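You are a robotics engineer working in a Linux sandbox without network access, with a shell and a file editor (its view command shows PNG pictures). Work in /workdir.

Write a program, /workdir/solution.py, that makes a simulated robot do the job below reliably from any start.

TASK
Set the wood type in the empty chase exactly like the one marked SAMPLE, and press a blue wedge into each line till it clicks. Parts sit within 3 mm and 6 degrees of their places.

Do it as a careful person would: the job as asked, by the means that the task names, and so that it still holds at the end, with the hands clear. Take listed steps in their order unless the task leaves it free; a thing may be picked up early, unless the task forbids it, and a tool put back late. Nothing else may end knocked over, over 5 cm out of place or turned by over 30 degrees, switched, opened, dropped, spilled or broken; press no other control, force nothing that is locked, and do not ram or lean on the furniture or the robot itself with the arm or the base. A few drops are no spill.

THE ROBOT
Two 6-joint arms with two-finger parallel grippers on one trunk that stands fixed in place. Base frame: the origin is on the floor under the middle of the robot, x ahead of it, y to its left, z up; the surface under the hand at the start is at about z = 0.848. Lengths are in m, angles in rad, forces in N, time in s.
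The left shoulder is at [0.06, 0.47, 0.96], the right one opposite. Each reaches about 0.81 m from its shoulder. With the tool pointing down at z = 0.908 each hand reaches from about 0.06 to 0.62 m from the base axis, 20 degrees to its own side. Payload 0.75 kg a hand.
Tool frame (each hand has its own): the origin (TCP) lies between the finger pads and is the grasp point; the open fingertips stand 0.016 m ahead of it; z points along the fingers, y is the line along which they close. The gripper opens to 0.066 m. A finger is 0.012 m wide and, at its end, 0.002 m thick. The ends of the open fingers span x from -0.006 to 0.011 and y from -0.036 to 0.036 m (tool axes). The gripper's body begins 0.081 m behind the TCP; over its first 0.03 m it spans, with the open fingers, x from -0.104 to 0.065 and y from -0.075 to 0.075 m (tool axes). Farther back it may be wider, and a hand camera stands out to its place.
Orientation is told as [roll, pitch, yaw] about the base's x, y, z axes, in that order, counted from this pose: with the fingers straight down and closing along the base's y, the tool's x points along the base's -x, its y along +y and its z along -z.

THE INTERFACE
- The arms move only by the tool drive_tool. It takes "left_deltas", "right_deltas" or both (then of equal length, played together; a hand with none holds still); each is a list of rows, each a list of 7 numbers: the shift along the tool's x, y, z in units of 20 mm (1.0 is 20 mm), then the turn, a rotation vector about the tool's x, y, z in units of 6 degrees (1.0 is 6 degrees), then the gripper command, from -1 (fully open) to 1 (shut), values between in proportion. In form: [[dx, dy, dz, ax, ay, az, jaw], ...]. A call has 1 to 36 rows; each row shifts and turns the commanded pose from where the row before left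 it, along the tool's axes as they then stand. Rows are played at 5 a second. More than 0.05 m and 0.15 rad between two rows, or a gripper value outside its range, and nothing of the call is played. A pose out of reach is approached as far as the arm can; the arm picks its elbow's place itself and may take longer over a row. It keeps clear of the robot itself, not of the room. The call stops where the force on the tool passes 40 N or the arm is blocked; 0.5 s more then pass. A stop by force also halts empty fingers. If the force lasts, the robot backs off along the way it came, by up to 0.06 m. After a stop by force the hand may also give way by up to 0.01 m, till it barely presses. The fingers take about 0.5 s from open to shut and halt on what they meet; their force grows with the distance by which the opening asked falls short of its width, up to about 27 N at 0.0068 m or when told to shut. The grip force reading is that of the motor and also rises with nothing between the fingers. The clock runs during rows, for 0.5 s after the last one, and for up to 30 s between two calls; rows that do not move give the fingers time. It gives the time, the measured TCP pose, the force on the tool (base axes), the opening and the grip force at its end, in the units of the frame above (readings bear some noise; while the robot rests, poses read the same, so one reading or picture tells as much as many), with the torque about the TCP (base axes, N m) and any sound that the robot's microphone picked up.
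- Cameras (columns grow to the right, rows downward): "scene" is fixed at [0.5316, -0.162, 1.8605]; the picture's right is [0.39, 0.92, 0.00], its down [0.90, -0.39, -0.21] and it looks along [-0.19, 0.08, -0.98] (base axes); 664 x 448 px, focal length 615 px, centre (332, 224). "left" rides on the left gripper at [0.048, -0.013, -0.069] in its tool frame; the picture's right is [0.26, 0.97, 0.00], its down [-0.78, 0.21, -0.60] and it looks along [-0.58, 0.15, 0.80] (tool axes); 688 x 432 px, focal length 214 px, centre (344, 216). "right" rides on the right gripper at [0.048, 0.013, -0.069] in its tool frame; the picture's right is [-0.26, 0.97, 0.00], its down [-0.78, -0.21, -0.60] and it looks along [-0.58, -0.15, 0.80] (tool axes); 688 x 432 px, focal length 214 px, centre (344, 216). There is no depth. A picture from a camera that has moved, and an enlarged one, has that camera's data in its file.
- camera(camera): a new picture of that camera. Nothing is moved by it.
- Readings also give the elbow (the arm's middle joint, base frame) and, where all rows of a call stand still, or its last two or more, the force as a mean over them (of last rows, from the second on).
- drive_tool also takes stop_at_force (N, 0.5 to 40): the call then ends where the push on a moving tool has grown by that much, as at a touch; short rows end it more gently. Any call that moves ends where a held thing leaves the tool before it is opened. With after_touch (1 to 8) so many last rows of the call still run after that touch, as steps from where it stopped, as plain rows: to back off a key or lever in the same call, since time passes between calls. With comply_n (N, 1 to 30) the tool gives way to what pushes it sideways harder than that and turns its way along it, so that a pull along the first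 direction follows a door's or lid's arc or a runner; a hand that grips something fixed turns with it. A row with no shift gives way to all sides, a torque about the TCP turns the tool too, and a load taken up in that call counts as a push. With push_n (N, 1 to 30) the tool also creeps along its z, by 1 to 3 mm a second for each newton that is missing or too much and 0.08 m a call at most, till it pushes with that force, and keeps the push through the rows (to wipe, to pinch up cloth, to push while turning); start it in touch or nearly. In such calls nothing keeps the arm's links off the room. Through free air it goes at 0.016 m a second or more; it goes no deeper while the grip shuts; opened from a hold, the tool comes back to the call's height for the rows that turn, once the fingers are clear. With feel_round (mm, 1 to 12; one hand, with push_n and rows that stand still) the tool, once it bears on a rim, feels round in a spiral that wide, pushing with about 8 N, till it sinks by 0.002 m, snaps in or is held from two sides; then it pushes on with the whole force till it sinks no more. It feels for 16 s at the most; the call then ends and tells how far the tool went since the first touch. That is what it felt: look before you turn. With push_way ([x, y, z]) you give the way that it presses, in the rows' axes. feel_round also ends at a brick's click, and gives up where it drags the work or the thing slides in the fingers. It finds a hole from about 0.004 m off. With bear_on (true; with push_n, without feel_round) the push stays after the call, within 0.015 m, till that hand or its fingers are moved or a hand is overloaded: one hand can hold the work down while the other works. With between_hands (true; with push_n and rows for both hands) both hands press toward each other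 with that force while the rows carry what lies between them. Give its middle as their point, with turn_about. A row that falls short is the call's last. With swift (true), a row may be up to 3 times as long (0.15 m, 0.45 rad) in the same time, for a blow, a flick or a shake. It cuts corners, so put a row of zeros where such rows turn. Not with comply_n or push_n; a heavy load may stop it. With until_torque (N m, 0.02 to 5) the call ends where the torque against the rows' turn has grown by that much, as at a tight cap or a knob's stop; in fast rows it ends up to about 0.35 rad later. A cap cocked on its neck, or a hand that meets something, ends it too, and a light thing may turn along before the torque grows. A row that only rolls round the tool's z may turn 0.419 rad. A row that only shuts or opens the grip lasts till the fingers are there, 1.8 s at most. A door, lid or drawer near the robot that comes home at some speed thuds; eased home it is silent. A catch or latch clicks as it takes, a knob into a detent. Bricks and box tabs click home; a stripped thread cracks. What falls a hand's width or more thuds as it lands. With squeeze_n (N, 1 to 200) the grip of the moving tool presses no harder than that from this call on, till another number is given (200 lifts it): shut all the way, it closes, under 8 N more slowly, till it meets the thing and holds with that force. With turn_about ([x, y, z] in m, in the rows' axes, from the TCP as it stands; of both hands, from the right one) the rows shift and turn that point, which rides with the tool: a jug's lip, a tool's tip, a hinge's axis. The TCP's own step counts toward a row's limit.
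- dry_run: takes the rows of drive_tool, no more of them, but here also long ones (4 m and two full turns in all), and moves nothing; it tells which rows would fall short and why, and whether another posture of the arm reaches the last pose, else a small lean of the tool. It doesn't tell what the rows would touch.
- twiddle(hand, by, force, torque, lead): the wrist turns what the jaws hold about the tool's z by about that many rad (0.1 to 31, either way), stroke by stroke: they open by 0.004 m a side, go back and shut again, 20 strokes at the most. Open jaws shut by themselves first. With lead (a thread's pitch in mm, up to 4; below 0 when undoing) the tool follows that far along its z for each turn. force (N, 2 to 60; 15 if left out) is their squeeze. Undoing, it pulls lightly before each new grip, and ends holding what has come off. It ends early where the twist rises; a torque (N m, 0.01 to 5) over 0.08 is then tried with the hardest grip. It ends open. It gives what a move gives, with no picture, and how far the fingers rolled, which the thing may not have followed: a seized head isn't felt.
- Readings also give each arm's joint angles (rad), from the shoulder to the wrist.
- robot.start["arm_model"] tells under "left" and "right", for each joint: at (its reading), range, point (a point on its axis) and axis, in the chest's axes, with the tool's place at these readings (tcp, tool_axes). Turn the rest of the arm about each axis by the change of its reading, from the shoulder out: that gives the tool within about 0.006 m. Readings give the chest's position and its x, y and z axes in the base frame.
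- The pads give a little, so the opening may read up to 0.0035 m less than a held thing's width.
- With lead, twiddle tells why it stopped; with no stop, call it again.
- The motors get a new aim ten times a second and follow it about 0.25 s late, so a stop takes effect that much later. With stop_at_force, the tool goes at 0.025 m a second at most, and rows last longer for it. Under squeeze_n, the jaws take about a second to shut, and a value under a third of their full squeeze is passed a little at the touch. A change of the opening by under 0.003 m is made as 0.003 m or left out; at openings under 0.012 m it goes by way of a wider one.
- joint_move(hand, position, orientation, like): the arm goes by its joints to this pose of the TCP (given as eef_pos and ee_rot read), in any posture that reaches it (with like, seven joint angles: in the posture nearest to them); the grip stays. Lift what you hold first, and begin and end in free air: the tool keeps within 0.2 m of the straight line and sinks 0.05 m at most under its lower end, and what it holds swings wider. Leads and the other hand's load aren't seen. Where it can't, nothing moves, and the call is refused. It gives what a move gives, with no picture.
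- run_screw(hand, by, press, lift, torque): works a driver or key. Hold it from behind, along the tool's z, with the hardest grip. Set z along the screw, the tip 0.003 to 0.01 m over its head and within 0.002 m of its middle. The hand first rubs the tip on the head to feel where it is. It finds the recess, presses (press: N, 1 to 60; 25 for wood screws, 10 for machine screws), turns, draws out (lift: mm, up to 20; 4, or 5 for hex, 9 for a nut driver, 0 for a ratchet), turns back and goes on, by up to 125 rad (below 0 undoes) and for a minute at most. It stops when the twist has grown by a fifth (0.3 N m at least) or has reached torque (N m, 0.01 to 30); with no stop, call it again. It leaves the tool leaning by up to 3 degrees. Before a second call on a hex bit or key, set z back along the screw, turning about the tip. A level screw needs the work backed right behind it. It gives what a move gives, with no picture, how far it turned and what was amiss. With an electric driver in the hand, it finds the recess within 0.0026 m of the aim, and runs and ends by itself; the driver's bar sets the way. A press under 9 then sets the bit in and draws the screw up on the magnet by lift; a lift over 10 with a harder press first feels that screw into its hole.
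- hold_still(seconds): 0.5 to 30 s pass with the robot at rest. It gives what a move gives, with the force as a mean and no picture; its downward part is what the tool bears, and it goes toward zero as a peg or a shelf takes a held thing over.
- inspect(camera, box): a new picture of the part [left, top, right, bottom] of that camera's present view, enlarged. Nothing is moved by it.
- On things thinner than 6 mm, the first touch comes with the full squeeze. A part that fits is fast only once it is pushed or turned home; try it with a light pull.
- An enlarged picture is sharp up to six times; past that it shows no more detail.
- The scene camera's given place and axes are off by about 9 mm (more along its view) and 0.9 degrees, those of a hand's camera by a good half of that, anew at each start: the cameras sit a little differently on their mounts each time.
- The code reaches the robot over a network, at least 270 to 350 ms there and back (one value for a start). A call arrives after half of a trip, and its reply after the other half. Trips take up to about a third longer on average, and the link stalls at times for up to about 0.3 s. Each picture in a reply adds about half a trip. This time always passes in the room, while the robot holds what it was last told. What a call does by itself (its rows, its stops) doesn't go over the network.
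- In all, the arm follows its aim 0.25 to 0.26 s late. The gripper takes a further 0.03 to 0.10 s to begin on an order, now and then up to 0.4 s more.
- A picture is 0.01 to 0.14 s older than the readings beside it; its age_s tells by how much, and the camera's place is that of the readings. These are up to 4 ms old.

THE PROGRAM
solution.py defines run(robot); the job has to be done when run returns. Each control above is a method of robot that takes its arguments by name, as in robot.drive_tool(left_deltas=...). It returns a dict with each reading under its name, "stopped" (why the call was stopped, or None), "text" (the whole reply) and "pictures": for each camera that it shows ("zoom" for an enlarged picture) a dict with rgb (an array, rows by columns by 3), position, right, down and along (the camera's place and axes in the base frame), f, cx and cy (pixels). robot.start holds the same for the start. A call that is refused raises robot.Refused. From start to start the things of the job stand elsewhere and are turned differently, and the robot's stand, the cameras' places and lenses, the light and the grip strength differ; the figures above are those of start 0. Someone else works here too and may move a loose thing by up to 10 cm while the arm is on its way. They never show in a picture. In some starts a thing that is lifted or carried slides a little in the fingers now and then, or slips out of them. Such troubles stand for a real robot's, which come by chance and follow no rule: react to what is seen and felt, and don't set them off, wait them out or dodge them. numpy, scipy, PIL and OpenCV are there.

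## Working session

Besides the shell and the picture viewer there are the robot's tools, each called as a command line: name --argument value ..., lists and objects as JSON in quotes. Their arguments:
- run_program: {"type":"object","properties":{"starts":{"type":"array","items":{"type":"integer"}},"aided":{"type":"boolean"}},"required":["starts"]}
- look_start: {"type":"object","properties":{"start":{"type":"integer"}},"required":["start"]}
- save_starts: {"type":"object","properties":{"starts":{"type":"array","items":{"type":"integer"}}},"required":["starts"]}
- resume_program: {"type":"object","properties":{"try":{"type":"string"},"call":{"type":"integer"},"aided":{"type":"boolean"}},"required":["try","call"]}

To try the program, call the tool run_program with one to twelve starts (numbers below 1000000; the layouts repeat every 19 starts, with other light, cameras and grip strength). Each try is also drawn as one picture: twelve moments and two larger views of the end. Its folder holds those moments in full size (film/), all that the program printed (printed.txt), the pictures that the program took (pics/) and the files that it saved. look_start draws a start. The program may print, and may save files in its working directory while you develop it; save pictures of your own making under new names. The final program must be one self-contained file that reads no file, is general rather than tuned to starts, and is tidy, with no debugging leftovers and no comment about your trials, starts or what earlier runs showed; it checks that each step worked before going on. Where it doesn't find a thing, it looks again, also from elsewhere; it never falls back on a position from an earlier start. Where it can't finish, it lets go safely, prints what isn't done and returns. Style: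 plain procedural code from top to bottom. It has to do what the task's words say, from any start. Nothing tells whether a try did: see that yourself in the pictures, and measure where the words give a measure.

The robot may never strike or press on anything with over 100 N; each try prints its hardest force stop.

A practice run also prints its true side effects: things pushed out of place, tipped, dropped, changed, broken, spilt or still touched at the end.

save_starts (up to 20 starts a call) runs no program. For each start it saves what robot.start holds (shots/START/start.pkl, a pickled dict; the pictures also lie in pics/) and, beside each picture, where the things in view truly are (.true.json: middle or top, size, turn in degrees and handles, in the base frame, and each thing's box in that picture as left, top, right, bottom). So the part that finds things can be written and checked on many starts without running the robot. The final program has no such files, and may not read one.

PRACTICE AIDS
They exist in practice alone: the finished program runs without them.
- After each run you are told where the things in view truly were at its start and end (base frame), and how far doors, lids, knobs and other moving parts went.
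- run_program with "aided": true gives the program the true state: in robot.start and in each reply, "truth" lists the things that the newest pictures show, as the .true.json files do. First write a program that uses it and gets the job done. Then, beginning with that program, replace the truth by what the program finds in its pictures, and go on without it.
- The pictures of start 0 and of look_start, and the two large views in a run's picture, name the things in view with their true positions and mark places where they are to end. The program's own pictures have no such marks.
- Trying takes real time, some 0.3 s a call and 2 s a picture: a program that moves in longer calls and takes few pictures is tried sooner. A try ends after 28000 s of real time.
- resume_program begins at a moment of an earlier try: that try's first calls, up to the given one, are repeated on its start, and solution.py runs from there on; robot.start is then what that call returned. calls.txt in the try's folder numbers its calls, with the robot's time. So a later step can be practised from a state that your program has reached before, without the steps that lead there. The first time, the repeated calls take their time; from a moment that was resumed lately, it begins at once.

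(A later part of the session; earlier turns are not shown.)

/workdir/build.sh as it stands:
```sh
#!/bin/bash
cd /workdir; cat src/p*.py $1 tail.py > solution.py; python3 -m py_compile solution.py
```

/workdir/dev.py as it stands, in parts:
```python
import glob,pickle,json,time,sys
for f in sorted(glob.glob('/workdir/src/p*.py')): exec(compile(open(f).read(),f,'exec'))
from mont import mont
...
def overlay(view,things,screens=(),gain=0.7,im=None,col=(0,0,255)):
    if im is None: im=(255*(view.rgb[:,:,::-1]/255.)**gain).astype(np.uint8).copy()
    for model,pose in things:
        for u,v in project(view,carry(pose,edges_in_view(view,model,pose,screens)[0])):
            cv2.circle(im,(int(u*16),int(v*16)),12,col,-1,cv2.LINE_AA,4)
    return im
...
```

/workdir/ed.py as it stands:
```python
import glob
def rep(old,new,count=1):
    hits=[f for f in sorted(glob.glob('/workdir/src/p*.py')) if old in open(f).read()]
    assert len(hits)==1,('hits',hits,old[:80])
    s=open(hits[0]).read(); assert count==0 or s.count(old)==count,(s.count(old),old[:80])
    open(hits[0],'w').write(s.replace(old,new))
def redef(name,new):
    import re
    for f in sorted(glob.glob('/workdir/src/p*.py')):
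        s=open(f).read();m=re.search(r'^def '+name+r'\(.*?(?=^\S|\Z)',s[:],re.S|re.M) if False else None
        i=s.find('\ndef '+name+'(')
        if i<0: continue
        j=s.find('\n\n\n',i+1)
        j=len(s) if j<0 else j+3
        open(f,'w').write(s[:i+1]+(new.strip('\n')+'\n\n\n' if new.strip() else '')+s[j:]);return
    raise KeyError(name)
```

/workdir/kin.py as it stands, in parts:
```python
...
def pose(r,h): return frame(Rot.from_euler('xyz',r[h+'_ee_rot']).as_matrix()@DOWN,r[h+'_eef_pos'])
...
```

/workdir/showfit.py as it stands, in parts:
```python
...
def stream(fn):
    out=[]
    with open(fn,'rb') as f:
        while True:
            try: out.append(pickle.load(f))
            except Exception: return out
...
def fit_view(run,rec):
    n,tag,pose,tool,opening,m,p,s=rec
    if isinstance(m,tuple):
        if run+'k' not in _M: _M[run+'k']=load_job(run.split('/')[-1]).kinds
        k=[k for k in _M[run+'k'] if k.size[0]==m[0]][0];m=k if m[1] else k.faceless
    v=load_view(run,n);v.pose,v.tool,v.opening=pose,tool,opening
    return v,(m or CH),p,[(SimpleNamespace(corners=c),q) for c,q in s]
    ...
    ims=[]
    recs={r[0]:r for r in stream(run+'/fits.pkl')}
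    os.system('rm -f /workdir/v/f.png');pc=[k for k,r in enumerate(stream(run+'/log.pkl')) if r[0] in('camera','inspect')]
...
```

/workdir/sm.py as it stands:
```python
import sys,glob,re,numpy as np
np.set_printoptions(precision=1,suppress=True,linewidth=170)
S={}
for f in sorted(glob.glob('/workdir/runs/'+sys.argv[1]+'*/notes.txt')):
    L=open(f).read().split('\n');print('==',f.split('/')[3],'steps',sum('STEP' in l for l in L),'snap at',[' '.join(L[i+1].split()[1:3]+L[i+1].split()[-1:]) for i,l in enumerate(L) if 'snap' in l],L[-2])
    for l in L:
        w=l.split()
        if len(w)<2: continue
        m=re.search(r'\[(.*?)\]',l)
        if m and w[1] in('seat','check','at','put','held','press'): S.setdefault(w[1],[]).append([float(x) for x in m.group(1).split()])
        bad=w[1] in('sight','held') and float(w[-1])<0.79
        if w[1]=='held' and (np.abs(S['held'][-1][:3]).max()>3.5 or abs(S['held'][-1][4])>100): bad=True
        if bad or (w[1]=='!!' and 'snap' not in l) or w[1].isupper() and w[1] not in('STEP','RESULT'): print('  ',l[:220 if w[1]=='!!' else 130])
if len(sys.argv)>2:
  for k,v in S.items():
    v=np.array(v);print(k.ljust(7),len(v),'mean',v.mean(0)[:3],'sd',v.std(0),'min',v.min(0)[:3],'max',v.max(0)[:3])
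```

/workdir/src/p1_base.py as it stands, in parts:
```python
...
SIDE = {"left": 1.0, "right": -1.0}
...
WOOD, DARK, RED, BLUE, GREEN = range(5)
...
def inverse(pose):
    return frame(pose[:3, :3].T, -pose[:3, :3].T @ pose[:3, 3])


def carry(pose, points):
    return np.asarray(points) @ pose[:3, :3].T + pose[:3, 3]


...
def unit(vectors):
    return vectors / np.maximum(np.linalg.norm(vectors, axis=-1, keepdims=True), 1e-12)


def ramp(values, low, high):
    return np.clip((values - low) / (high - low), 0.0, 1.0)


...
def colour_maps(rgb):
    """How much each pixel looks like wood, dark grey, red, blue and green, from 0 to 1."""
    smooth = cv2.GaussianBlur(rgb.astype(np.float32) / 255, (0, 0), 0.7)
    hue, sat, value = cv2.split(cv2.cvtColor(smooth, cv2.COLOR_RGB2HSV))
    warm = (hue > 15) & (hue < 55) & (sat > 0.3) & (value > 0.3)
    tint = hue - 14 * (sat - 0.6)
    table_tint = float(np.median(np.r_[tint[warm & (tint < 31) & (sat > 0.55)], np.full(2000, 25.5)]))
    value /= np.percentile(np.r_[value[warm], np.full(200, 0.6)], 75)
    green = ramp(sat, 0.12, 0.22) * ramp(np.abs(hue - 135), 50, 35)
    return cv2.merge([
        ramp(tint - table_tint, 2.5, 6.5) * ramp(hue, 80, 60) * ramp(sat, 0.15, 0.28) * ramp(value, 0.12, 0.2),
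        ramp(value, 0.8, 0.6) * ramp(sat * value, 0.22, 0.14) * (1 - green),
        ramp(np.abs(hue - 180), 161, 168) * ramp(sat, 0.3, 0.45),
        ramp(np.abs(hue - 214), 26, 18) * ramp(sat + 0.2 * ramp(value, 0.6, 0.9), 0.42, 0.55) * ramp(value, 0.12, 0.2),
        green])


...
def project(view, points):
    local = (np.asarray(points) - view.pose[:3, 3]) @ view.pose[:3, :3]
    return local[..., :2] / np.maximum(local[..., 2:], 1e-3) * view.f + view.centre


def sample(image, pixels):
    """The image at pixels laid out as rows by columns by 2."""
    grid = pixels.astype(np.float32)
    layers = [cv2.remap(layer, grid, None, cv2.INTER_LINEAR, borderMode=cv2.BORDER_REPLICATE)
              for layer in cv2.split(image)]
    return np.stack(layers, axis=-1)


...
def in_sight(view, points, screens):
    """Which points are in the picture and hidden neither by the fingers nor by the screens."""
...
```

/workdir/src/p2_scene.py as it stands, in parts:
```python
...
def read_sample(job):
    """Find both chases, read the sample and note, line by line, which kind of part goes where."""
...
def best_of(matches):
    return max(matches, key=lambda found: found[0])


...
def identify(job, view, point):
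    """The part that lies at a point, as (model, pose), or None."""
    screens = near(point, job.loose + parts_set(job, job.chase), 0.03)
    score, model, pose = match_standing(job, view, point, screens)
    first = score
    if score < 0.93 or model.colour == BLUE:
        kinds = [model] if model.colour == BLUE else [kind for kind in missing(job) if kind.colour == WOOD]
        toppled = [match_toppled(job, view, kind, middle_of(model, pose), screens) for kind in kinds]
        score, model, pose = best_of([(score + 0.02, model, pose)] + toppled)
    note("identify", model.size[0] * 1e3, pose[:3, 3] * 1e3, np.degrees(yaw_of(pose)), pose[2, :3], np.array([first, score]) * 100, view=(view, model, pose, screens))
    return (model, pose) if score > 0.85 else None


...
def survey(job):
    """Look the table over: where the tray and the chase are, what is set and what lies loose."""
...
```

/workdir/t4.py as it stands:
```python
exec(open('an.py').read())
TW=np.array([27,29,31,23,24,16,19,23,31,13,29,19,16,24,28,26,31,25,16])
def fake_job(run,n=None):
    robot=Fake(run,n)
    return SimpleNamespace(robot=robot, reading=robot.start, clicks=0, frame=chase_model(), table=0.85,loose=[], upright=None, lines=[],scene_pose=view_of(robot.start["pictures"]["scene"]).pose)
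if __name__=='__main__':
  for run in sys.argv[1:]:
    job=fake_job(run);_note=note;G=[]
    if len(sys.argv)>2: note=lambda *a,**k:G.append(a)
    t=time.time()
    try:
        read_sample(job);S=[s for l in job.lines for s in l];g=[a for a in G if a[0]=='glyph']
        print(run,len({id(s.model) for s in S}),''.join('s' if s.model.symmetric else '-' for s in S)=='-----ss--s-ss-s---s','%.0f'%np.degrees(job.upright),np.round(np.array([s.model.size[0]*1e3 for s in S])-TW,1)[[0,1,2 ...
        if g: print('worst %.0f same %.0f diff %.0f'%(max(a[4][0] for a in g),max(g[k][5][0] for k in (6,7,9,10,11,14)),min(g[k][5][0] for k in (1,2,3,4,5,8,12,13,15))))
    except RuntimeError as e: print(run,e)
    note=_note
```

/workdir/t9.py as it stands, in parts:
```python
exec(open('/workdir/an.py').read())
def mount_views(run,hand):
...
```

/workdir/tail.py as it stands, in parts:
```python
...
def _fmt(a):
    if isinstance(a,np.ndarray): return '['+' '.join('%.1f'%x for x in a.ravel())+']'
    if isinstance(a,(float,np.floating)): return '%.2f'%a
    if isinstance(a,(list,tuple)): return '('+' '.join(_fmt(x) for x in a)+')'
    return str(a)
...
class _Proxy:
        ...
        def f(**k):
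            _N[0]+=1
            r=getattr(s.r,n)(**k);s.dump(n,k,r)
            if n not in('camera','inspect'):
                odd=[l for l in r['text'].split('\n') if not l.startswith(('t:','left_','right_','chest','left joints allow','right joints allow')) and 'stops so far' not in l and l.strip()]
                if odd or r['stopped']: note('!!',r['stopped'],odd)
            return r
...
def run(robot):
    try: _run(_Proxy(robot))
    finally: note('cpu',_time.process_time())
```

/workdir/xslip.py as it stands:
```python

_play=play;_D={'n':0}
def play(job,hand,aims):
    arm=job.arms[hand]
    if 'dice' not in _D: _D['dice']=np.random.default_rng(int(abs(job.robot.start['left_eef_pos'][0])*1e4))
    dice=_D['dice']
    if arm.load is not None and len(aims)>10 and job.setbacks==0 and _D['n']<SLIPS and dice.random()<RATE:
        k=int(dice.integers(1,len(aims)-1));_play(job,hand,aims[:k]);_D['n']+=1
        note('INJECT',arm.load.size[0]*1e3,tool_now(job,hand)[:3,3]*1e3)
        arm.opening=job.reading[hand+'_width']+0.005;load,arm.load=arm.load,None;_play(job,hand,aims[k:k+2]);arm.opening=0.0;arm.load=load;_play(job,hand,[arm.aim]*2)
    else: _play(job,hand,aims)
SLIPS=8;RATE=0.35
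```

```bash
cd /workdir && cat > /tmp/a.py <<'E'
exec(open('t4.py').read().split("if __name__=='__main__':\n  for")[0])
import cProfile,pstats
job=fake_job('014_start13');G=[];note=lambda *a,**k:G.append((a,k))
job.arms={h:SimpleNamespace(errors=np.zeros(16),load=None) for h in SIDE};job.last_put=np.eye(4);job.setbacks=0;job.dice=np.random.default_rng(0)
read_sample(job)
cProfile.run('survey(job)','/tmp/p');pstats.Stats('/tmp/p').sort_stats('cumtime').print_stats(22)
ims=[]
for a,k in G:
    if a[0]=='identify' and a[1]==16:
        print(_fmt(a));v,m,p,s=k['view'];ims.append(cv2.resize(overlay(v,[(m,p)])[124:324,232:432],None,fx=2.2,fy=2.2))
cv2.imwrite('v/f.png',np.hstack(ims))
E
python3 /tmp/a.py | cut -c1-130 | sed 's/\/workdir\/src\///' | grep -v '^$'
```

```text
Mon Jan  4 02:04:35 2027    /tmp/p
         4483384 function calls (4481294 primitive calls) in 27.615 seconds
   Ordered by: cumulative time
   List reduced from 340 to 22 due to restriction <22>
   ncalls  tottime  percall  cumtime  percall filename:lineno(function)
        1    0.000    0.000   27.615   27.615 {built-in method builtins.exec}
        1    0.000    0.000   27.615   27.615 <string>:1(<module>)
        1    0.000    0.000   27.615   27.615 p2_scene.py:355(survey)
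        2    0.000    0.000   26.118   13.059 p2_scene.py:347(examine)
       19    0.000    0.000   18.542    0.976 p2_scene.py:314(identify)
     1165    0.029    0.000   18.460    0.016 p2_scene.py:277(match)
       19    0.001    0.000   16.113    0.848 p2_scene.py:290(match_standing)
 2437/347    0.007    0.000   16.069    0.046 {built-in method builtins.max}
       44    0.000    0.000   16.068    0.365 p2_scene.py:286(best_of)
     1083    0.008    0.000   16.065    0.015 p2_scene.py:294(<genexpr>)
     1166    1.765    0.002    9.783    0.008 p1_base.py:385(fit_colours)
       22    0.000    0.000    8.705    0.396 p2_scene.py:19(scene_view)
       22    0.001    0.000    8.705    0.396 p2_scene.py:3(take_view)
       22    2.334    0.106    8.504    0.387 <string>:28(inspect)
       19    0.000    0.000    7.572    0.399 p2_scene.py:368(<lambda>)
     1166    0.010    0.000    7.291    0.006 p1_base.py:470(locate)
     1166    0.182    0.000    6.553    0.006 p1_base.py:453(fit_edges)
     2112    6.043    0.003    6.043    0.003 {warpAffine}
     2967    4.866    0.002    4.866    0.002 {blur}
     3500    0.599    0.000    3.508    0.001 p1_base.py:413(find_edges)
        3    0.002    0.001    2.424    0.808 p2_scene.py:301(match_toppled)
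     6794    0.822    0.000    2.195    0.000 p1_base.py:368(colours_at)
(identify 16.00 [342.2 -0.8 882.4] -94.28 [-0.2 -0.1 1.0] [94.4 98.3])
(identify 16.00 [453.3 -9.0 882.4] 85.76 [0.2 0.1 1.0] [92.9 99.8])
(identify 16.00 [298.2 158.5 881.9] -92.45 [-0.0 -0.1 1.0] [96.5 99.0])
```

View /workdir/v/f.png

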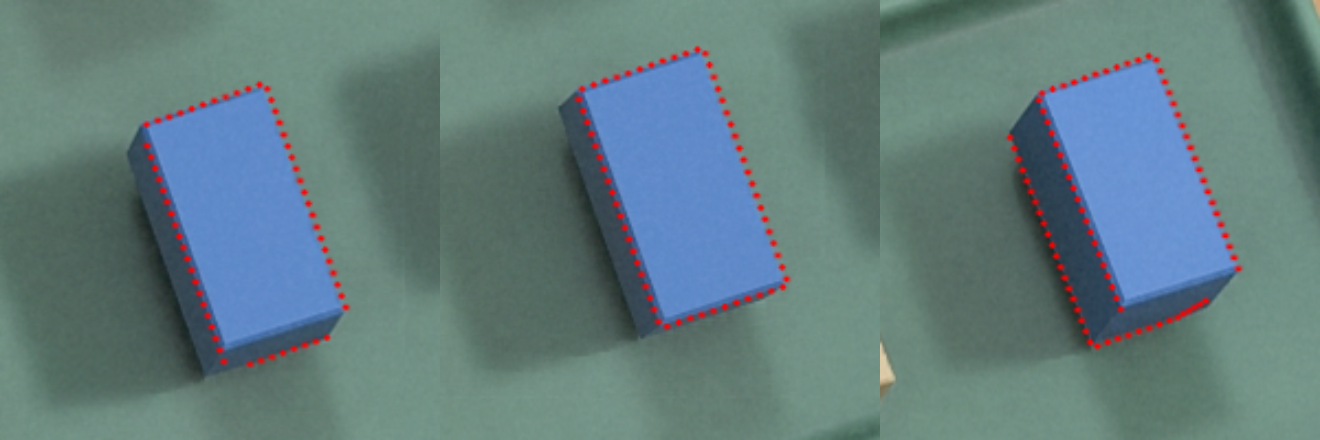

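```bash
cd /workdir && cat > /tmp/a.py <<'E'
exec(open('/workdir/an.py').read())
ims=[]
for run in sorted(glob.glob('/workdir/runs/014*'))+['/workdir/runs/013_start%d'%k for k in (2,3)]:
    d=dict(blue=[],glyph=[],chase=[]);recs=stream(run+'/fits.pkl')
    for i,r in enumerate(recs):
        if not (r[5] is not None and r[5].colour==BLUE) and i%4: continue
        v,m,p,s=fit_view(run,r)
        if r[1]=='identify' and r[0]>64: continue
        hsv=cv2.cvtColor(cv2.GaussianBlur(v.rgb.astype(np.float32)/255,(0,0),0.7),cv2.COLOR_RGB2HSV)
        eye=carry(inverse(p),v.pose[:3,3]);k=(np.sum(unit(eye-m.skin[:,0])*m.skin[:,1],axis=1)>0.12)&(m.paint!=WOOD)
        P=carry(p,m.skin[k,0]);ok=in_sight(v,P,s)
        if ok.any(): d[{BLUE:'blue',WOOD:'glyph',DARK:'chase'}[m.colour]].append(sample(hsv,project(v,P[ok])[None])[0])
    im=np.zeros((240,280,3))
    for c,n in enumerate(('blue','chase','glyph')):
        h=np.vstack(d[n]+[np.zeros((1,3))]);H=np.histogram2d(h[:,1],h[:,0],(240,280),((0,0.8),(180,250)))[0];H=cv2.GaussianBlur(H,(0,0),1.5);im[...,c]=(H/H.max())**0.35*255
    im=im.astype(np.uint8)
    for x in (200,220,240): cv2.line(im,((x-180)*4,0),((x-180)*4,240),(70,70,70))
    for y in (.2,.4,.6): cv2.line(im,(0,int(y*300)),(280,int(y*300)),(70,70,70))
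    cv2.putText(im,run[18:],(2,235),0,0.5,(255,255,255));ims.append(im)
cv2.imwrite('v/f.png',np.vstack([np.hstack(ims[i:i+5]) for i in range(0,len(ims),5)]))
E
python3 /tmp/a.py 2>&1 | tail
```

```text
/tmp/a.py:15: RuntimeWarning: invalid value encountered in divide
  h=np.vstack(d[n]+[np.zeros((1,3))]);H=np.histogram2d(h[:,1],h[:,0],(240,280),((0,0.8),(180,250)))[0];H=cv2.GaussianBlur(H,(0,0),1.5);im[...,c]=(H/H.max())**0.35*255
/tmp/a.py:16: RuntimeWarning: invalid value encountered in cast
  im=im.astype(np.uint8)
```

View /workdir/v/f.png

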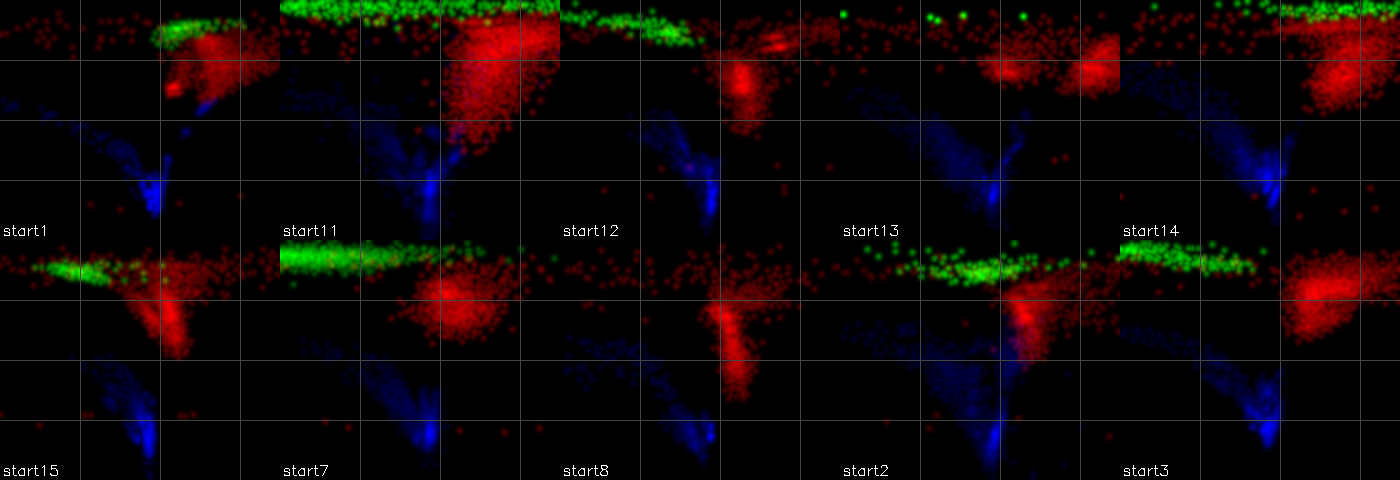

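```bash
cd /workdir && python3 - <<'E'
from ed import *
rep("ramp(np.abs(hue - 214), 26, 18) * ramp(sat + 0.2 * ramp(value, 0.6, 0.9), 0.42, 0.55) * ramp(value, 0.12, 0.2),","ramp(np.abs(hue - 211), 29, 21) * ramp(vivid, 0.48, 0.58) * ramp(value, 0.08, 0.15),")
rep('''    return cv2.merge([
''','''    vivid = sat + 0.2 * ramp(value, 0.6, 0.9) + 0.22 * ramp(hue, 224, 204)
    return cv2.merge([
''')
rep('''        score, model, pose = best_of([(score + 0.02, model, pose)] + toppled)
''','''        score, model, pose = best_of([(score, model, pose)] + [found for found in toppled
                                                               if found[0] > score + (0.06 if found[2][2, 2] > 0.95 else 0.02)])
''')
E
./build.sh xslip.py
```

```text
(no output)
```

run_program --starts '[1,8,13,5]'

```text
start 1: the program ran to its end; ended at 1969 s after 1010 calls; force stops 0; side effects: none; picture: runs/019_start1/film.png
truly, at the start (base frame, m): empty type chase middle [0.41, -0.261, 0.86], turned 167.0 degrees; letter c block middle [0.491, 0.025, 0.867], turned -88.0 degrees; letter r block middle [0.38, 0.022, 0.867], turned -88.0 degrees; letter a block middle [0.489, 0.133, 0.867], turned -88.0 degrees; letter f block middle [0.436, 0.023, 0.867], turned -88.0 degrees; letter t block middle [0.377, 0.13, 0.867], turned -88.0 degrees; diamond ornament block middle [0.437, -0.031, 0.867], turned -88.0 degrees; letter f block middle [0.325, -0.034, 0.867], turned -88.0 degrees; letter a block middle [0.49, 0.079, 0.867], turned -88.0 degrees; letter i block middle [0.382, -0.086, 0.867], turned -88.0 degrees; letter r block middle [0.433, 0.131, 0.867], turned -88.0 degrees; diamond ornament block middle [0.378, 0.076, 0.867], turned -88.0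 degrees; letter t block middle [0.438, -0.085, 0.867], turned -88.0 degrees; letter o block middle [0.494, -0.083, 0.867], turned -88.0 degrees; letter d block middle [0.327, -0.088, 0.867], turned -88.0 degrees; letter a block middle [0.322, 0.074, 0.867], turned -88.0 degrees
truly, at the end (base frame, m): empty type chase middle [0.41, -0.262, 0.86], turned 167.0 degrees; letter c block middle [0.338, -0.299, 0.868], turned 167.0 degrees; letter r block middle [0.365, -0.305, 0.868], turned 167.0 degrees; letter a block middle [0.439, -0.215, 0.868], turned 167.0 degrees; letter f block middle [0.366, -0.252, 0.868], turned 167.0 degrees; letter t block middle [0.36, -0.197, 0.868], turned 167.0 degrees; diamond ornament block middle [0.458, -0.273, 0.868], turned 168.0 degrees; letter f block middle [0.421, -0.318, 0.868], turned 167.0 degrees; letter a block middle [0.392, -0.258, 0.868], turned 167.0 degrees; letter i block middle [0.414, -0.263, 0.868], turned -13.0 degrees; letter r block middle [0.434, -0.268, 0.868], turned 167.0 degrees; diamond ornament block middle [0.346, -0.247, 0.868], turned 167.0 degrees; letter t block middle [0.444, -0.323, 0.868], turned 167.0 degrees; letter o block middle [0.385, -0.203, 0.868], turned -13.0 degrees; letter d block middle [0.411, -0.209, 0.868], turned 167.0 degrees; letter a block middle [0.395, -0.312, 0.868], turned 167.0 degrees

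start 8: the program ran to its end; ended at 1918 s after 1046 calls; force stops 0; side effects: none; picture: runs/019_start8/film.png
truly, at the start (base frame, m): empty type chase middle [0.47, -0.186, 0.864], turned -95.0 degrees; letter c block middle [0.51, 0.094, 0.872], turned -83.0 degrees; letter r block middle [0.399, 0.081, 0.872], turned -83.0 degrees; letter a block middle [0.497, 0.201, 0.872], turned -83.0 degrees; letter f block middle [0.455, 0.087, 0.872], turned -83.0 degrees; letter t block middle [0.386, 0.188, 0.872], turned -83.0 degrees; diamond ornament block middle [0.461, 0.034, 0.872], turned -83.0 degrees; letter f block middle [0.35, 0.02, 0.872], turned -83.0 degrees; letter a block middle [0.504, 0.147, 0.872], turned -83.0 degrees; letter i block middle [0.412, -0.027, 0.872], turned -83.0 degrees; letter r block middle [0.442, 0.194, 0.872], turned -83.0 degrees; diamond ornament block middle [0.392, 0.134, 0.872], turned -83.0 degrees; letter t block middle [0.467, -0.02, 0.872], turned -83.0 degrees; letter o block middle [0.523, -0.013, 0.872], turned -83.0 degrees; letter d block middle [0.356, -0.033, 0.872], turned -83.0 degrees; letter a block middle [0.337, 0.127, 0.872], turned -83.0 degrees
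truly, at the end (base frame, m): empty type chase middle [0.47, -0.186, 0.864], turned -95.0 degrees; letter c block middle [0.516, -0.253, 0.873], turned -95.0 degrees; letter r block middle [0.519, -0.225, 0.873], turned -95.0 degrees; letter a block middle [0.419, -0.164, 0.873], turned -95.0 degrees; letter f block middle [0.466, -0.231, 0.873], turned -95.0 degrees; letter t block middle [0.413, -0.246, 0.873], turned -95.0 degrees; diamond ornament block middle [0.474, -0.138, 0.873], turned -95.0 degrees; letter f block middle [0.523, -0.168, 0.873], turned -95.0 degrees; letter a block middle [0.468, -0.205, 0.873], turned -95.0 degrees; letter i block middle [0.47, -0.183, 0.873], turned -95.0 degrees; letter r block middle [0.472, -0.162, 0.873], turned -95.0 degrees; diamond ornament block middle [0.464, -0.252, 0.873], turned -95.0 degrees; letter t block middle [0.526, -0.144, 0.873], turned -95.0 degrees; letter o block middle [0.416, -0.22, 0.873], turned -95.0 degrees; letter d block middle [0.417, -0.193, 0.873], turned -95.0 degrees; letter a block middle [0.521, -0.195, 0.873], turned -95.0 degrees

start 13: the program ran to its end; ended at 3509 s after 1728 calls; force stops 1, the hardest at 57 N; side effects: none; picture: runs/019_start13/film.png
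truly, at the start (base frame, m): empty type chase middle [0.386, -0.207, 0.866], turned -102.0 degrees; letter c block middle [0.47, 0.066, 0.873], turned -94.0 degrees; letter r block middle [0.358, 0.075, 0.873], turned -94.0 degrees; letter a block middle [0.478, 0.174, 0.873], turned -94.0 degrees; letter f block middle [0.414, 0.07, 0.873], turned -94.0 degrees; letter t block middle [0.366, 0.182, 0.873], turned -94.0 degrees; diamond ornament block middle [0.41, 0.017, 0.873], turned -94.0 degrees; letter f block middle [0.298, 0.025, 0.873], turned -94.0 degrees; letter a block middle [0.474, 0.12, 0.873], turned -94.0 degrees; letter i block middle [0.35, -0.033, 0.873], turned -94.0 degrees; letter r block middle [0.422, 0.178, 0.873], turned -94.0 degrees; diamond ornament block middle [0.362, 0.128, 0.873], turned -94.0 degrees; letter t block middle [0.406, -0.037, 0.873], turned -94.0 degrees; letter o block middle [0.461, -0.042, 0.873], turned -94.0 degrees; letter d block middle [0.294, -0.029, 0.873], turned -94.0 degrees; letter a block middle [0.306, 0.133, 0.873], turned -94.0 degrees
truly, at the end (base frame, m): empty type chase middle [0.386, -0.206, 0.866], turned -102.0 degrees; letter c block middle [0.423, -0.278, 0.874], turned -102.0 degrees; letter r block middle [0.429, -0.251, 0.874], turned -102.0 degrees; letter a block middle [0.381, -0.224, 0.874], turned -102.0 degrees; letter f block middle [0.441, -0.194, 0.874], turned -102.0 degrees; diamond ornament block middle [0.372, -0.271, 0.874], turned -102.0 degrees; letter f block middle [0.376, -0.251, 0.874], turned -102.0 degrees; letter a block middle [0.436, -0.221, 0.874], turned -102.0 degrees; letter i block middle [0.386, -0.203, 0.874], turned -102.0 degrees; letter r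 block middle [0.391, -0.182, 0.874], turned -102.0 degrees; diamond ornament block middle [0.408, -0.104, 0.869], turned -99.0 degrees; letter t block middle [0.447, -0.172, 0.874], turned -102.0 degrees; letter o block middle [0.463, -0.041, 0.873], turned -94.0 degrees; letter d block middle [0.295, -0.029, 0.873], turned -94.0 degrees; letter a block middle [0.305, 0.086, 0.873], turned 9.0 degrees; letter y block middle [0.43, 0.131, 0.873], turned -91.0 degrees

start 5: the program ran to its end; ended at 1678 s after 969 calls; force stops 0; side effects: none; picture: runs/019_start5/film.png
truly, at the start (base frame, m): empty type chase middle [0.367, -0.256, 0.865], turned -81.0 degrees; letter c block middle [0.492, 0.051, 0.873], turned -86.0 degrees; letter r block middle [0.38, 0.044, 0.873], turned -86.0 degrees; letter a block middle [0.484, 0.159, 0.873], turned -86.0 degrees; letter f block middle [0.436, 0.048, 0.873], turned -86.0 degrees; letter t block middle [0.372, 0.151, 0.873], turned -86.0 degrees; diamond ornament block middle [0.439, -0.006, 0.873], turned -86.0 degrees; letter f block middle [0.328, -0.014, 0.873], turned -86.0 degrees; letter a block middle [0.488, 0.105, 0.873], turned -86.0 degrees; letter i block middle [0.387, -0.064, 0.873], turned -86.0 degrees; letter r block middle [0.428, 0.155, 0.873], turned -86.0 degrees; diamond ornament block middle [0.376, 0.097, 0.873], turned -86.0 degrees; letter t block middle [0.443, -0.06, 0.873], turned -86.0 degrees; letter o block middle [0.499, -0.056, 0.873], turned -86.0 degrees; letter d block middle [0.332, -0.068, 0.873], turned -86.0 degrees; letter a block middle [0.32, 0.093, 0.873], turned -86.0 degrees
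truly, at the end (base frame, m): empty type chase middle [0.368, -0.255, 0.865], turned -82.0 degrees; letter c block middle [0.428, -0.31, 0.874], turned -82.0 degrees; letter r block middle [0.424, -0.282, 0.874], turned -82.0 degrees; letter a block middle [0.314, -0.245, 0.874], turned -82.0 degrees; letter f block middle [0.375, -0.3, 0.874], turned -82.0 degrees; letter t block middle [0.326, -0.326, 0.874], turned -82.0 degrees; diamond ornament block middle [0.378, -0.321, 0.874], turned -82.0 degrees; letter f block middle [0.416, -0.226, 0.874], turned -82.0 degrees; letter a block middle [0.37, -0.273, 0.874], turned -82.0 degrees; letter i block middle [0.367, -0.252, 0.874], turned -82.0 degrees; letter r block middle [0.364, -0.231, 0.874], turned -82.0 degrees; diamond ornament block middle [0.361, -0.207, 0.874], turned 98.0 degrees; letter t block middle [0.413, -0.202, 0.874], turned -82.0 degrees; letter o block middle [0.322, -0.3, 0.874], turned -82.0 degrees; letter d block middle [0.318, -0.273, 0.874], turned -82.0 degrees; letter a block middle [0.42, -0.252, 0.874], turned -82.0 degrees
```

```bash
cd /workdir; python3 sm.py 019 | cut -c1-160 | awk '/^==/{c=0} {c++; if(c<=30)print}'
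```

```text
== 019_start1 steps 44 snap at ['press 10 27.00)', 'press 2 6.60)', 'press 4 13.60)'] #1010 cpu 120.58
   #64 ASTRAY left 27.18 blur 16.45 [11.2 -20.3 21.7 -59.8 -8.9 79.8] 0.94
   #82 DOUBT 23.91 0.90 0.73
   #85 ASTRAY right 27.18 blur 16.01 [10.5 -16.1 19.0 -15.7 -18.6 -21.6] 0.94
   #143 INJECT 31.13 [340.1 58.5 911.0]
   #145 SETBACK a part slipped out of the fingers
   #152 ASTRAY left 31.13 blur 4.46 [-5.5 4.4 -1.3 50.1 23.9 -99.1] 0.96
   #169 DOUBT 16.00 0.41 0.43
   #173 ASTRAY left 31.13 blur 2.78 [0.1 -1.3 -0.1 -19.6 54.0 -20.1] 0.98
   #192 ASTRAY left 31.13 blur 3.28 [-0.1 -0.8 0.0 -22.1 10.2 -27.7] 0.97
   #212 ASTRAY left 31.13 blur 2.76 [0.1 -1.1 -0.3 4.2 28.0 -21.9] 0.98
   #232 ASTRAY left 31.13 blur 4.98 [3.0 -3.9 -0.9 -29.7 -52.8 -22.6] 0.88
   #278 INJECT 23.91 [361.0 -97.5 911.9]
   #280 SETBACK a part slipped out of the fingers
   #287 ASTRAY right 23.91 blur 2.83 [-1.4 0.4 -1.6 0.3 -22.9 -2.0] 0.95
   #328 DOUBT 26.71 0.90 0.84
   #359 INJECT 19.51 [400.6 -141.4 912.2]
   #361 SETBACK a part slipped out of the fingers
   #368 ASTRAY right 19.51 blur 2.26 [0.8 -0.4 1.9 19.8 8.2 2.0] 0.99
   #389 ASTRAY left 19.51 blur 3.46 [-2.1 -4.4 -2.4 34.2 25.6 8.6] 0.98
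   #405 DOUBT 23.91 0.90 0.72
   #452 DOUBT 13.56 0.90 0.68
   #480 INJECT 31.13 [410.5 -59.6 911.0]
   #482 SETBACK a part slipped out of the fingers
   #486 DOUBT 16.00 0.75 0.53
   #486 DOUBT 13.56 0.53 0.47
   #522 INJECT 13.56 [409.6 -194.7 911.8]
   #524 SETBACK a part slipped out of the fingers
   #532 ASTRAY right 13.56 blur 2.28 [1.0 0.3 -0.1 -25.2 6.2 -16.7] 0.91
   #590 DOUBT 26.71 0.90 0.84
== 019_start13 steps 83 snap at [] #1728 cpu 277.54
   #64 ASTRAY right 26.97 blur 16.30 [-19.6 5.0 -15.0 -5.4 44.0 -21.3] 0.95
   #89 DOUBT 16.00 0.61 0.43
   #121 INJECT 30.59 [334.8 -8.6 951.1]
   #123 SETBACK a part slipped out of the fingers
   #127 DOUBT 23.03 0.68 0.69
   #127 DOUBT 16.00 0.89 0.41
   #132 ASTRAY left 30.59 blur 15.63 [-3.8 16.8 12.2 38.0 15.0 -43.1] 0.99
   #134 ASTRAY left 30.59 blur 3.68 [0.0 2.1 0.6 -49.5 -51.6 -0.3] 1.00
   #153 DOUBT 16.00 0.89 0.41
   #156 ASTRAY left 30.59 blur 6.73 [6.3 7.1 2.0 -22.0 -38.5 6.6] 0.95
   #158 ASTRAY left 30.59 blur 3.10 [1.0 0.7 -0.0 -2.3 25.2 -47.6] 0.94
   #175 DOUBT 16.00 0.89 0.41
   #178 ASTRAY left 30.59 blur 2.94 [-0.0 0.6 -0.3 29.3 -27.7 -2.4] 1.00
   #180 ASTRAY left 30.59 blur 2.85 [0.4 0.1 -0.2 23.2 -21.4 -1.5] 1.00
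   #198 DOUBT 16.00 0.89 0.41
   #201 ASTRAY left 30.59 blur 2.81 [1.2 0.6 0.5 1.9 -11.6 -22.7] 0.94
   #203 ASTRAY left 30.59 blur 2.79 [1.0 0.5 0.5 1.4 -13.9 -12.2] 0.94
   #220 DOUBT 16.00 0.89 0.41
   #224 ASTRAY left 30.59 blur 3.24 [2.0 -1.0 0.7 35.3 13.0 0.6] 0.99
   #226 ASTRAY left 30.59 blur 3.04 [1.2 -0.7 0.5 36.2 15.2 -0.8] 0.99
   #244 DOUBT 16.00 0.89 0.41
   #247 ASTRAY left 30.59 blur 2.91 [0.8 -0.1 0.5 2.7 11.9 -52.7] 0.95
   #249 ASTRAY left 30.59 blur 2.86 [0.4 -0.4 0.2 0.9 15.2 -48.8] 0.94
   #265 DOUBT 16.00 0.89 0.41
   #269 ASTRAY left 30.59 blur 3.45 [0.1 -0.2 -0.9 -11.5 -62.0 0.5] 0.97
   #271 ASTRAY left 30.59 blur 3.17 [0.0 0.1 -0.1 11.9 51.2 2.7] 0.98
   #290 DOUBT 16.00 0.89 0.41
   #293 ASTRAY left 30.59 blur 2.98 [0.7 -0.1 -0.2 0.1 2.7 -47.9] 0.95
   #295 ASTRAY left 30.59 blur 2.91 [0.3 0.3 0.1 0.1 -14.0 -15.5] 0.93
== 019_start5 steps 42 snap at ['press 8 23.90)', 'press 8 16.70)', 'press 2 13.90)'] #969 cpu 141.64
   #64 ASTRAY left 27.18 blur 16.30 [0.7 5.3 5.8 47.3 -2.9 -1.3] 0.90
   #87 ASTRAY right 27.18 blur 16.05 [-3.9 2.4 5.7 29.5 3.9 58.6] 0.98
   #230 INJECT 23.38 [383.4 -278.5 928.6]
   #232 SETBACK a part slipped out of the fingers
   #239 ASTRAY right 23.38 blur 3.19 [0.5 -1.5 0.4 -29.0 -1.5 14.2] 0.97
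   #239 SETBACK the hand can't take the pose that a part needs
   #246 ASTRAY right 23.38 blur 4.30 [-0.2 -0.8 0.0 -0.3 -1.6 17.7] 0.96
   #266 ASTRAY left 23.38 blur 5.33 [-3.9 4.3 -6.1 -106.3 -56.5 58.6] 0.99
   #289 ASTRAY left 23.38 blur 3.76 [-6.9 5.1 0.9 60.6 16.0 50.9] 0.98
   #374 held right 13.67 [-2.5 -0.2 3.8 -0.1 32.7 0.2] 0.96
   #416 INJECT 29.06 [354.0 -152.5 928.9]
   #418 SETBACK a part slipped out of the fingers
   #425 ASTRAY right 29.06 blur 3.68 [-0.1 2.1 -0.1 26.8 5.2 34.7] 0.89
   #513 sight right 24.75 blur 2.14 [0.0 0.0 0.0 0.0 0.0 0.0] 0.25
   #513 ASTRAY right 24.75 blur 2.14 [0.0 0.0 0.0 0.0 0.0 0.0] 0.25
   #513 SETBACK a thing is not where it was last seen
   #517 DOUBT 24.75 0.36 0.44
   #594 INJECT 31.08 [335.2 -70.2 926.9]
   #596 SETBACK a part slipped out of the fingers
   #714 INJECT 16.00 [362.0 -197.5 930.3]
   #716 SETBACK a part slipped out of the fingers
   #719 DOUBT 19.36 0.84 0.64
   #719 UNSOUND [0.1 0.1 0.0 0.0 0.0 1.4] 19.36 0.78
   #730 ASTRAY right 19.36 blur 2.24 [2.1 -3.8 -10.0 -193.3 -58.8 -9.0] 0.57
   #730 ASTRAY right 19.36 blur 2.24 [4.7 -1.9 -4.1 18.0 29.7 76.7] 0.57
   #730 SETBACK a thing is not where it was last seen
   #753 ASTRAY right 19.36 blur 4.36 [1.7 -2.5 -7.5 2.7 24.2 16.2] 0.66
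   #753 ASTRAY right 19.36 blur 4.36 [1.1 -1.4 -20.2 -32.5 -43.7 12.8] 0.56
   #753 SETBACK a thing is not where it was last seen
== 019_start8 steps 45 snap at ['press 6 16.20)', 'press 10 19.00)', 'press 8 21.50)'] #1046 cpu 111.60
   #64 ASTRAY left 27.20 blur 16.38 [-8.1 6.8 8.0 -9.8 -10.6 -2.7] 0.91
   #85 ASTRAY right 27.20 blur 16.08 [-9.8 -2.9 7.0 -74.3 19.2 -33.9] 0.92
   #144 INJECT 31.12 [378.8 31.1 928.5]
   #146 SETBACK a part slipped out of the fingers
   #153 ASTRAY right 31.12 blur 2.40 [1.6 4.1 0.1 -2.9 -14.5 -0.2] 0.85
   #162 held right 31.12 [-3.7 -0.3 6.4 -0.7 -25.1 1.3] 0.92
   #164 held right 31.12 [2.0 -0.4 -5.1 0.2 13.2 0.6] 0.89
   #175 ASTRAY left 31.12 blur 3.00 [3.3 -0.5 -2.0 -15.6 4.4 8.5] 1.00
   #183 held left 31.12 [-1.4 1.0 3.8 0.2 11.0 -0.4] 0.96
   #197 ASTRAY left 31.12 blur 4.61 [2.1 3.3 -0.7 6.2 -21.3 12.8] 0.95
   #216 ASTRAY left 31.12 blur 3.05 [-0.1 0.9 0.4 15.4 -45.7 8.8] 1.00
   #238 ASTRAY left 31.12 blur 3.37 [2.4 0.8 -0.3 3.3 -30.3 8.0] 0.96
   #257 ASTRAY left 31.12 blur 2.84 [-0.8 1.0 -0.5 29.7 -30.7 6.8] 1.00
   #264 held left 31.12 [-2.3 1.0 6.2 1.7 -28.0 -10.1] 0.96
   #278 ASTRAY left 31.12 blur 3.11 [-0.2 -0.1 -0.5 1.0 -3.6 3.9] 0.88
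   #298 ASTRAY left 31.12 blur 2.95 [0.8 -0.4 0.4 13.5 -27.6 6.9] 1.00
   #321 ASTRAY left 31.12 blur 2.92 [0.2 -0.5 -0.5 -2.3 -1.1 -39.3] 0.94
   #341 ASTRAY left 31.12 blur 2.82 [-0.6 0.6 -0.2 27.8 -20.9 9.2] 1.00
   #348 held left 31.12 [-2.6 0.9 5.2 0.2 -66.1 -3.7] 0.98
   #362 ASTRAY left 31.12 blur 2.89 [0.0 0.0 0.0 0.0 0.0 0.0] 0.28
   #362 ASTRAY left 31.12 blur 2.89 [0.0 0.0 0.0 0.0 0.0 0.0] 0.28
   #362 SETBACK a thing is not where it was last seen
   #370 ASTRAY left 31.12 blur 5.82 [-3.0 2.8 3.9 23.2 -25.9 22.8] 0.98
   #372 ASTRAY left 31.12 blur 4.10 [-1.6 0.9 0.9 17.1 -14.9 7.6] 0.98
   #549 INJECT 23.49 [440.6 -193.1 927.7]
   #551 SETBACK a part slipped out of the fingers
   #558 ASTRAY right 23.49 blur 2.95 [1.0 -1.8 -2.1 54.1 -15.6 -1.0] 0.82
   #1046 DONE
```

```bash
cd /workdir && ls && wc -l src/*.py && cat build.sh nt.sh res.sh ed.py xslip.py && ls runs | tail -20
```

```text
__pycache__
a1.pkl
a1.py
a10.py
a11.py
a12.py
a13.py
a14.py
a15.py
a2.py
a3.py
a4.py
a5.py
a6.py
a7.py
a8.py
a9.py
an.py
build.sh
dev.py
e1.py
e2.py
e3.py
e4.py
e5.py
e6.py
ed.py
fit0.py
kin.py
lib.py
mkx.py
mont.py
mounts.pkl
nt.sh
pics
plot.py
res.sh
runs
shots
showfit.py
sm.py
solution.py
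src
src_v1
src_v2
start0
t1.py
t2.py
t3.py
t4.py
t5.py
t6.py
t7.py
t8.py
t9.py
tail.py
v
x.py
x1.py
x_dims.py
xslip.py
  482 src/p1_base.py
  374 src/p2_scene.py
  273 src/p3_arm.py
  179 src/p4_work.py
  209 src/p5_hand.py
 1517 total
#!/bin/bash
cd /workdir; cat src/p*.py $1 tail.py > solution.py; python3 -m py_compile solution.py
#!/bin/bash
awk -v a=$2 -v b=$3 '{n=substr($1,2)+0; if(n>=a&&n<=b)print}' /workdir/runs/$1*/notes.txt | sed 's/ None//' | cut -c1-170
#!/bin/bash
# res.sh RUN N [extra.py]: build a version that resumes from the checkpoint taken after call N
cd /workdir; ./build.sh $3; python3 -c "
import base64;open('solution.py','a').write('_RESUME=%r\n'%base64.b85encode(open('runs/$1/job$2.z','rb').read()))"
import glob
def rep(old,new,count=1):
    hits=[f for f in sorted(glob.glob('/workdir/src/p*.py')) if old in open(f).read()]
    assert len(hits)==1,('hits',hits,old[:80])
    s=open(hits[0]).read(); assert count==0 or s.count(old)==count,(s.count(old),old[:80])
    open(hits[0],'w').write(s.replace(old,new))
def redef(name,new):
    import re
    for f in sorted(glob.glob('/workdir/src/p*.py')):
        s=open(f).read();m=re.search(r'^def '+name+r'\(.*?(?=^\S|\Z)',s[:],re.S|re.M) if False else None
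        i=s.find('\ndef '+name+'(')
        if i<0: continue
        j=s.find('\n\n\n',i+1)
        j=len(s) if j<0 else j+3
        open(f,'w').write(s[:i+1]+(new.strip('\n')+'\n\n\n' if new.strip() else '')+s[j:]);return
    raise KeyError(name)

_play=play;_D={'n':0}
def play(job,hand,aims):
    arm=job.arms[hand]
    if 'dice' not in _D: _D['dice']=np.random.default_rng(int(abs(job.robot.start['left_eef_pos'][0])*1e4))
    dice=_D['dice']
    if arm.load is not None and len(aims)>10 and job.setbacks==0 and _D['n']<SLIPS and dice.random()<RATE:
        k=int(dice.integers(1,len(aims)-1));_play(job,hand,aims[:k]);_D['n']+=1
        note('INJECT',arm.load.size[0]*1e3,tool_now(job,hand)[:3,3]*1e3)
        arm.opening=job.reading[hand+'_width']+0.005;load,arm.load=arm.load,None;_play(job,hand,aims[k:k+2]);arm.opening=0.0;arm.load=load;_play(job,hand,[arm.aim]*2)
    else: _play(job,hand,aims)
SLIPS=8;RATE=0.35
013_start3
013_start7
013_start8
013_start9
014_start1
014_start11
014_start12
014_start13
014_start14
014_start15
014_start7
014_start8
015_start1
016_start1
017_start1
018_start1
019_start1
019_start13
019_start5
019_start8
```

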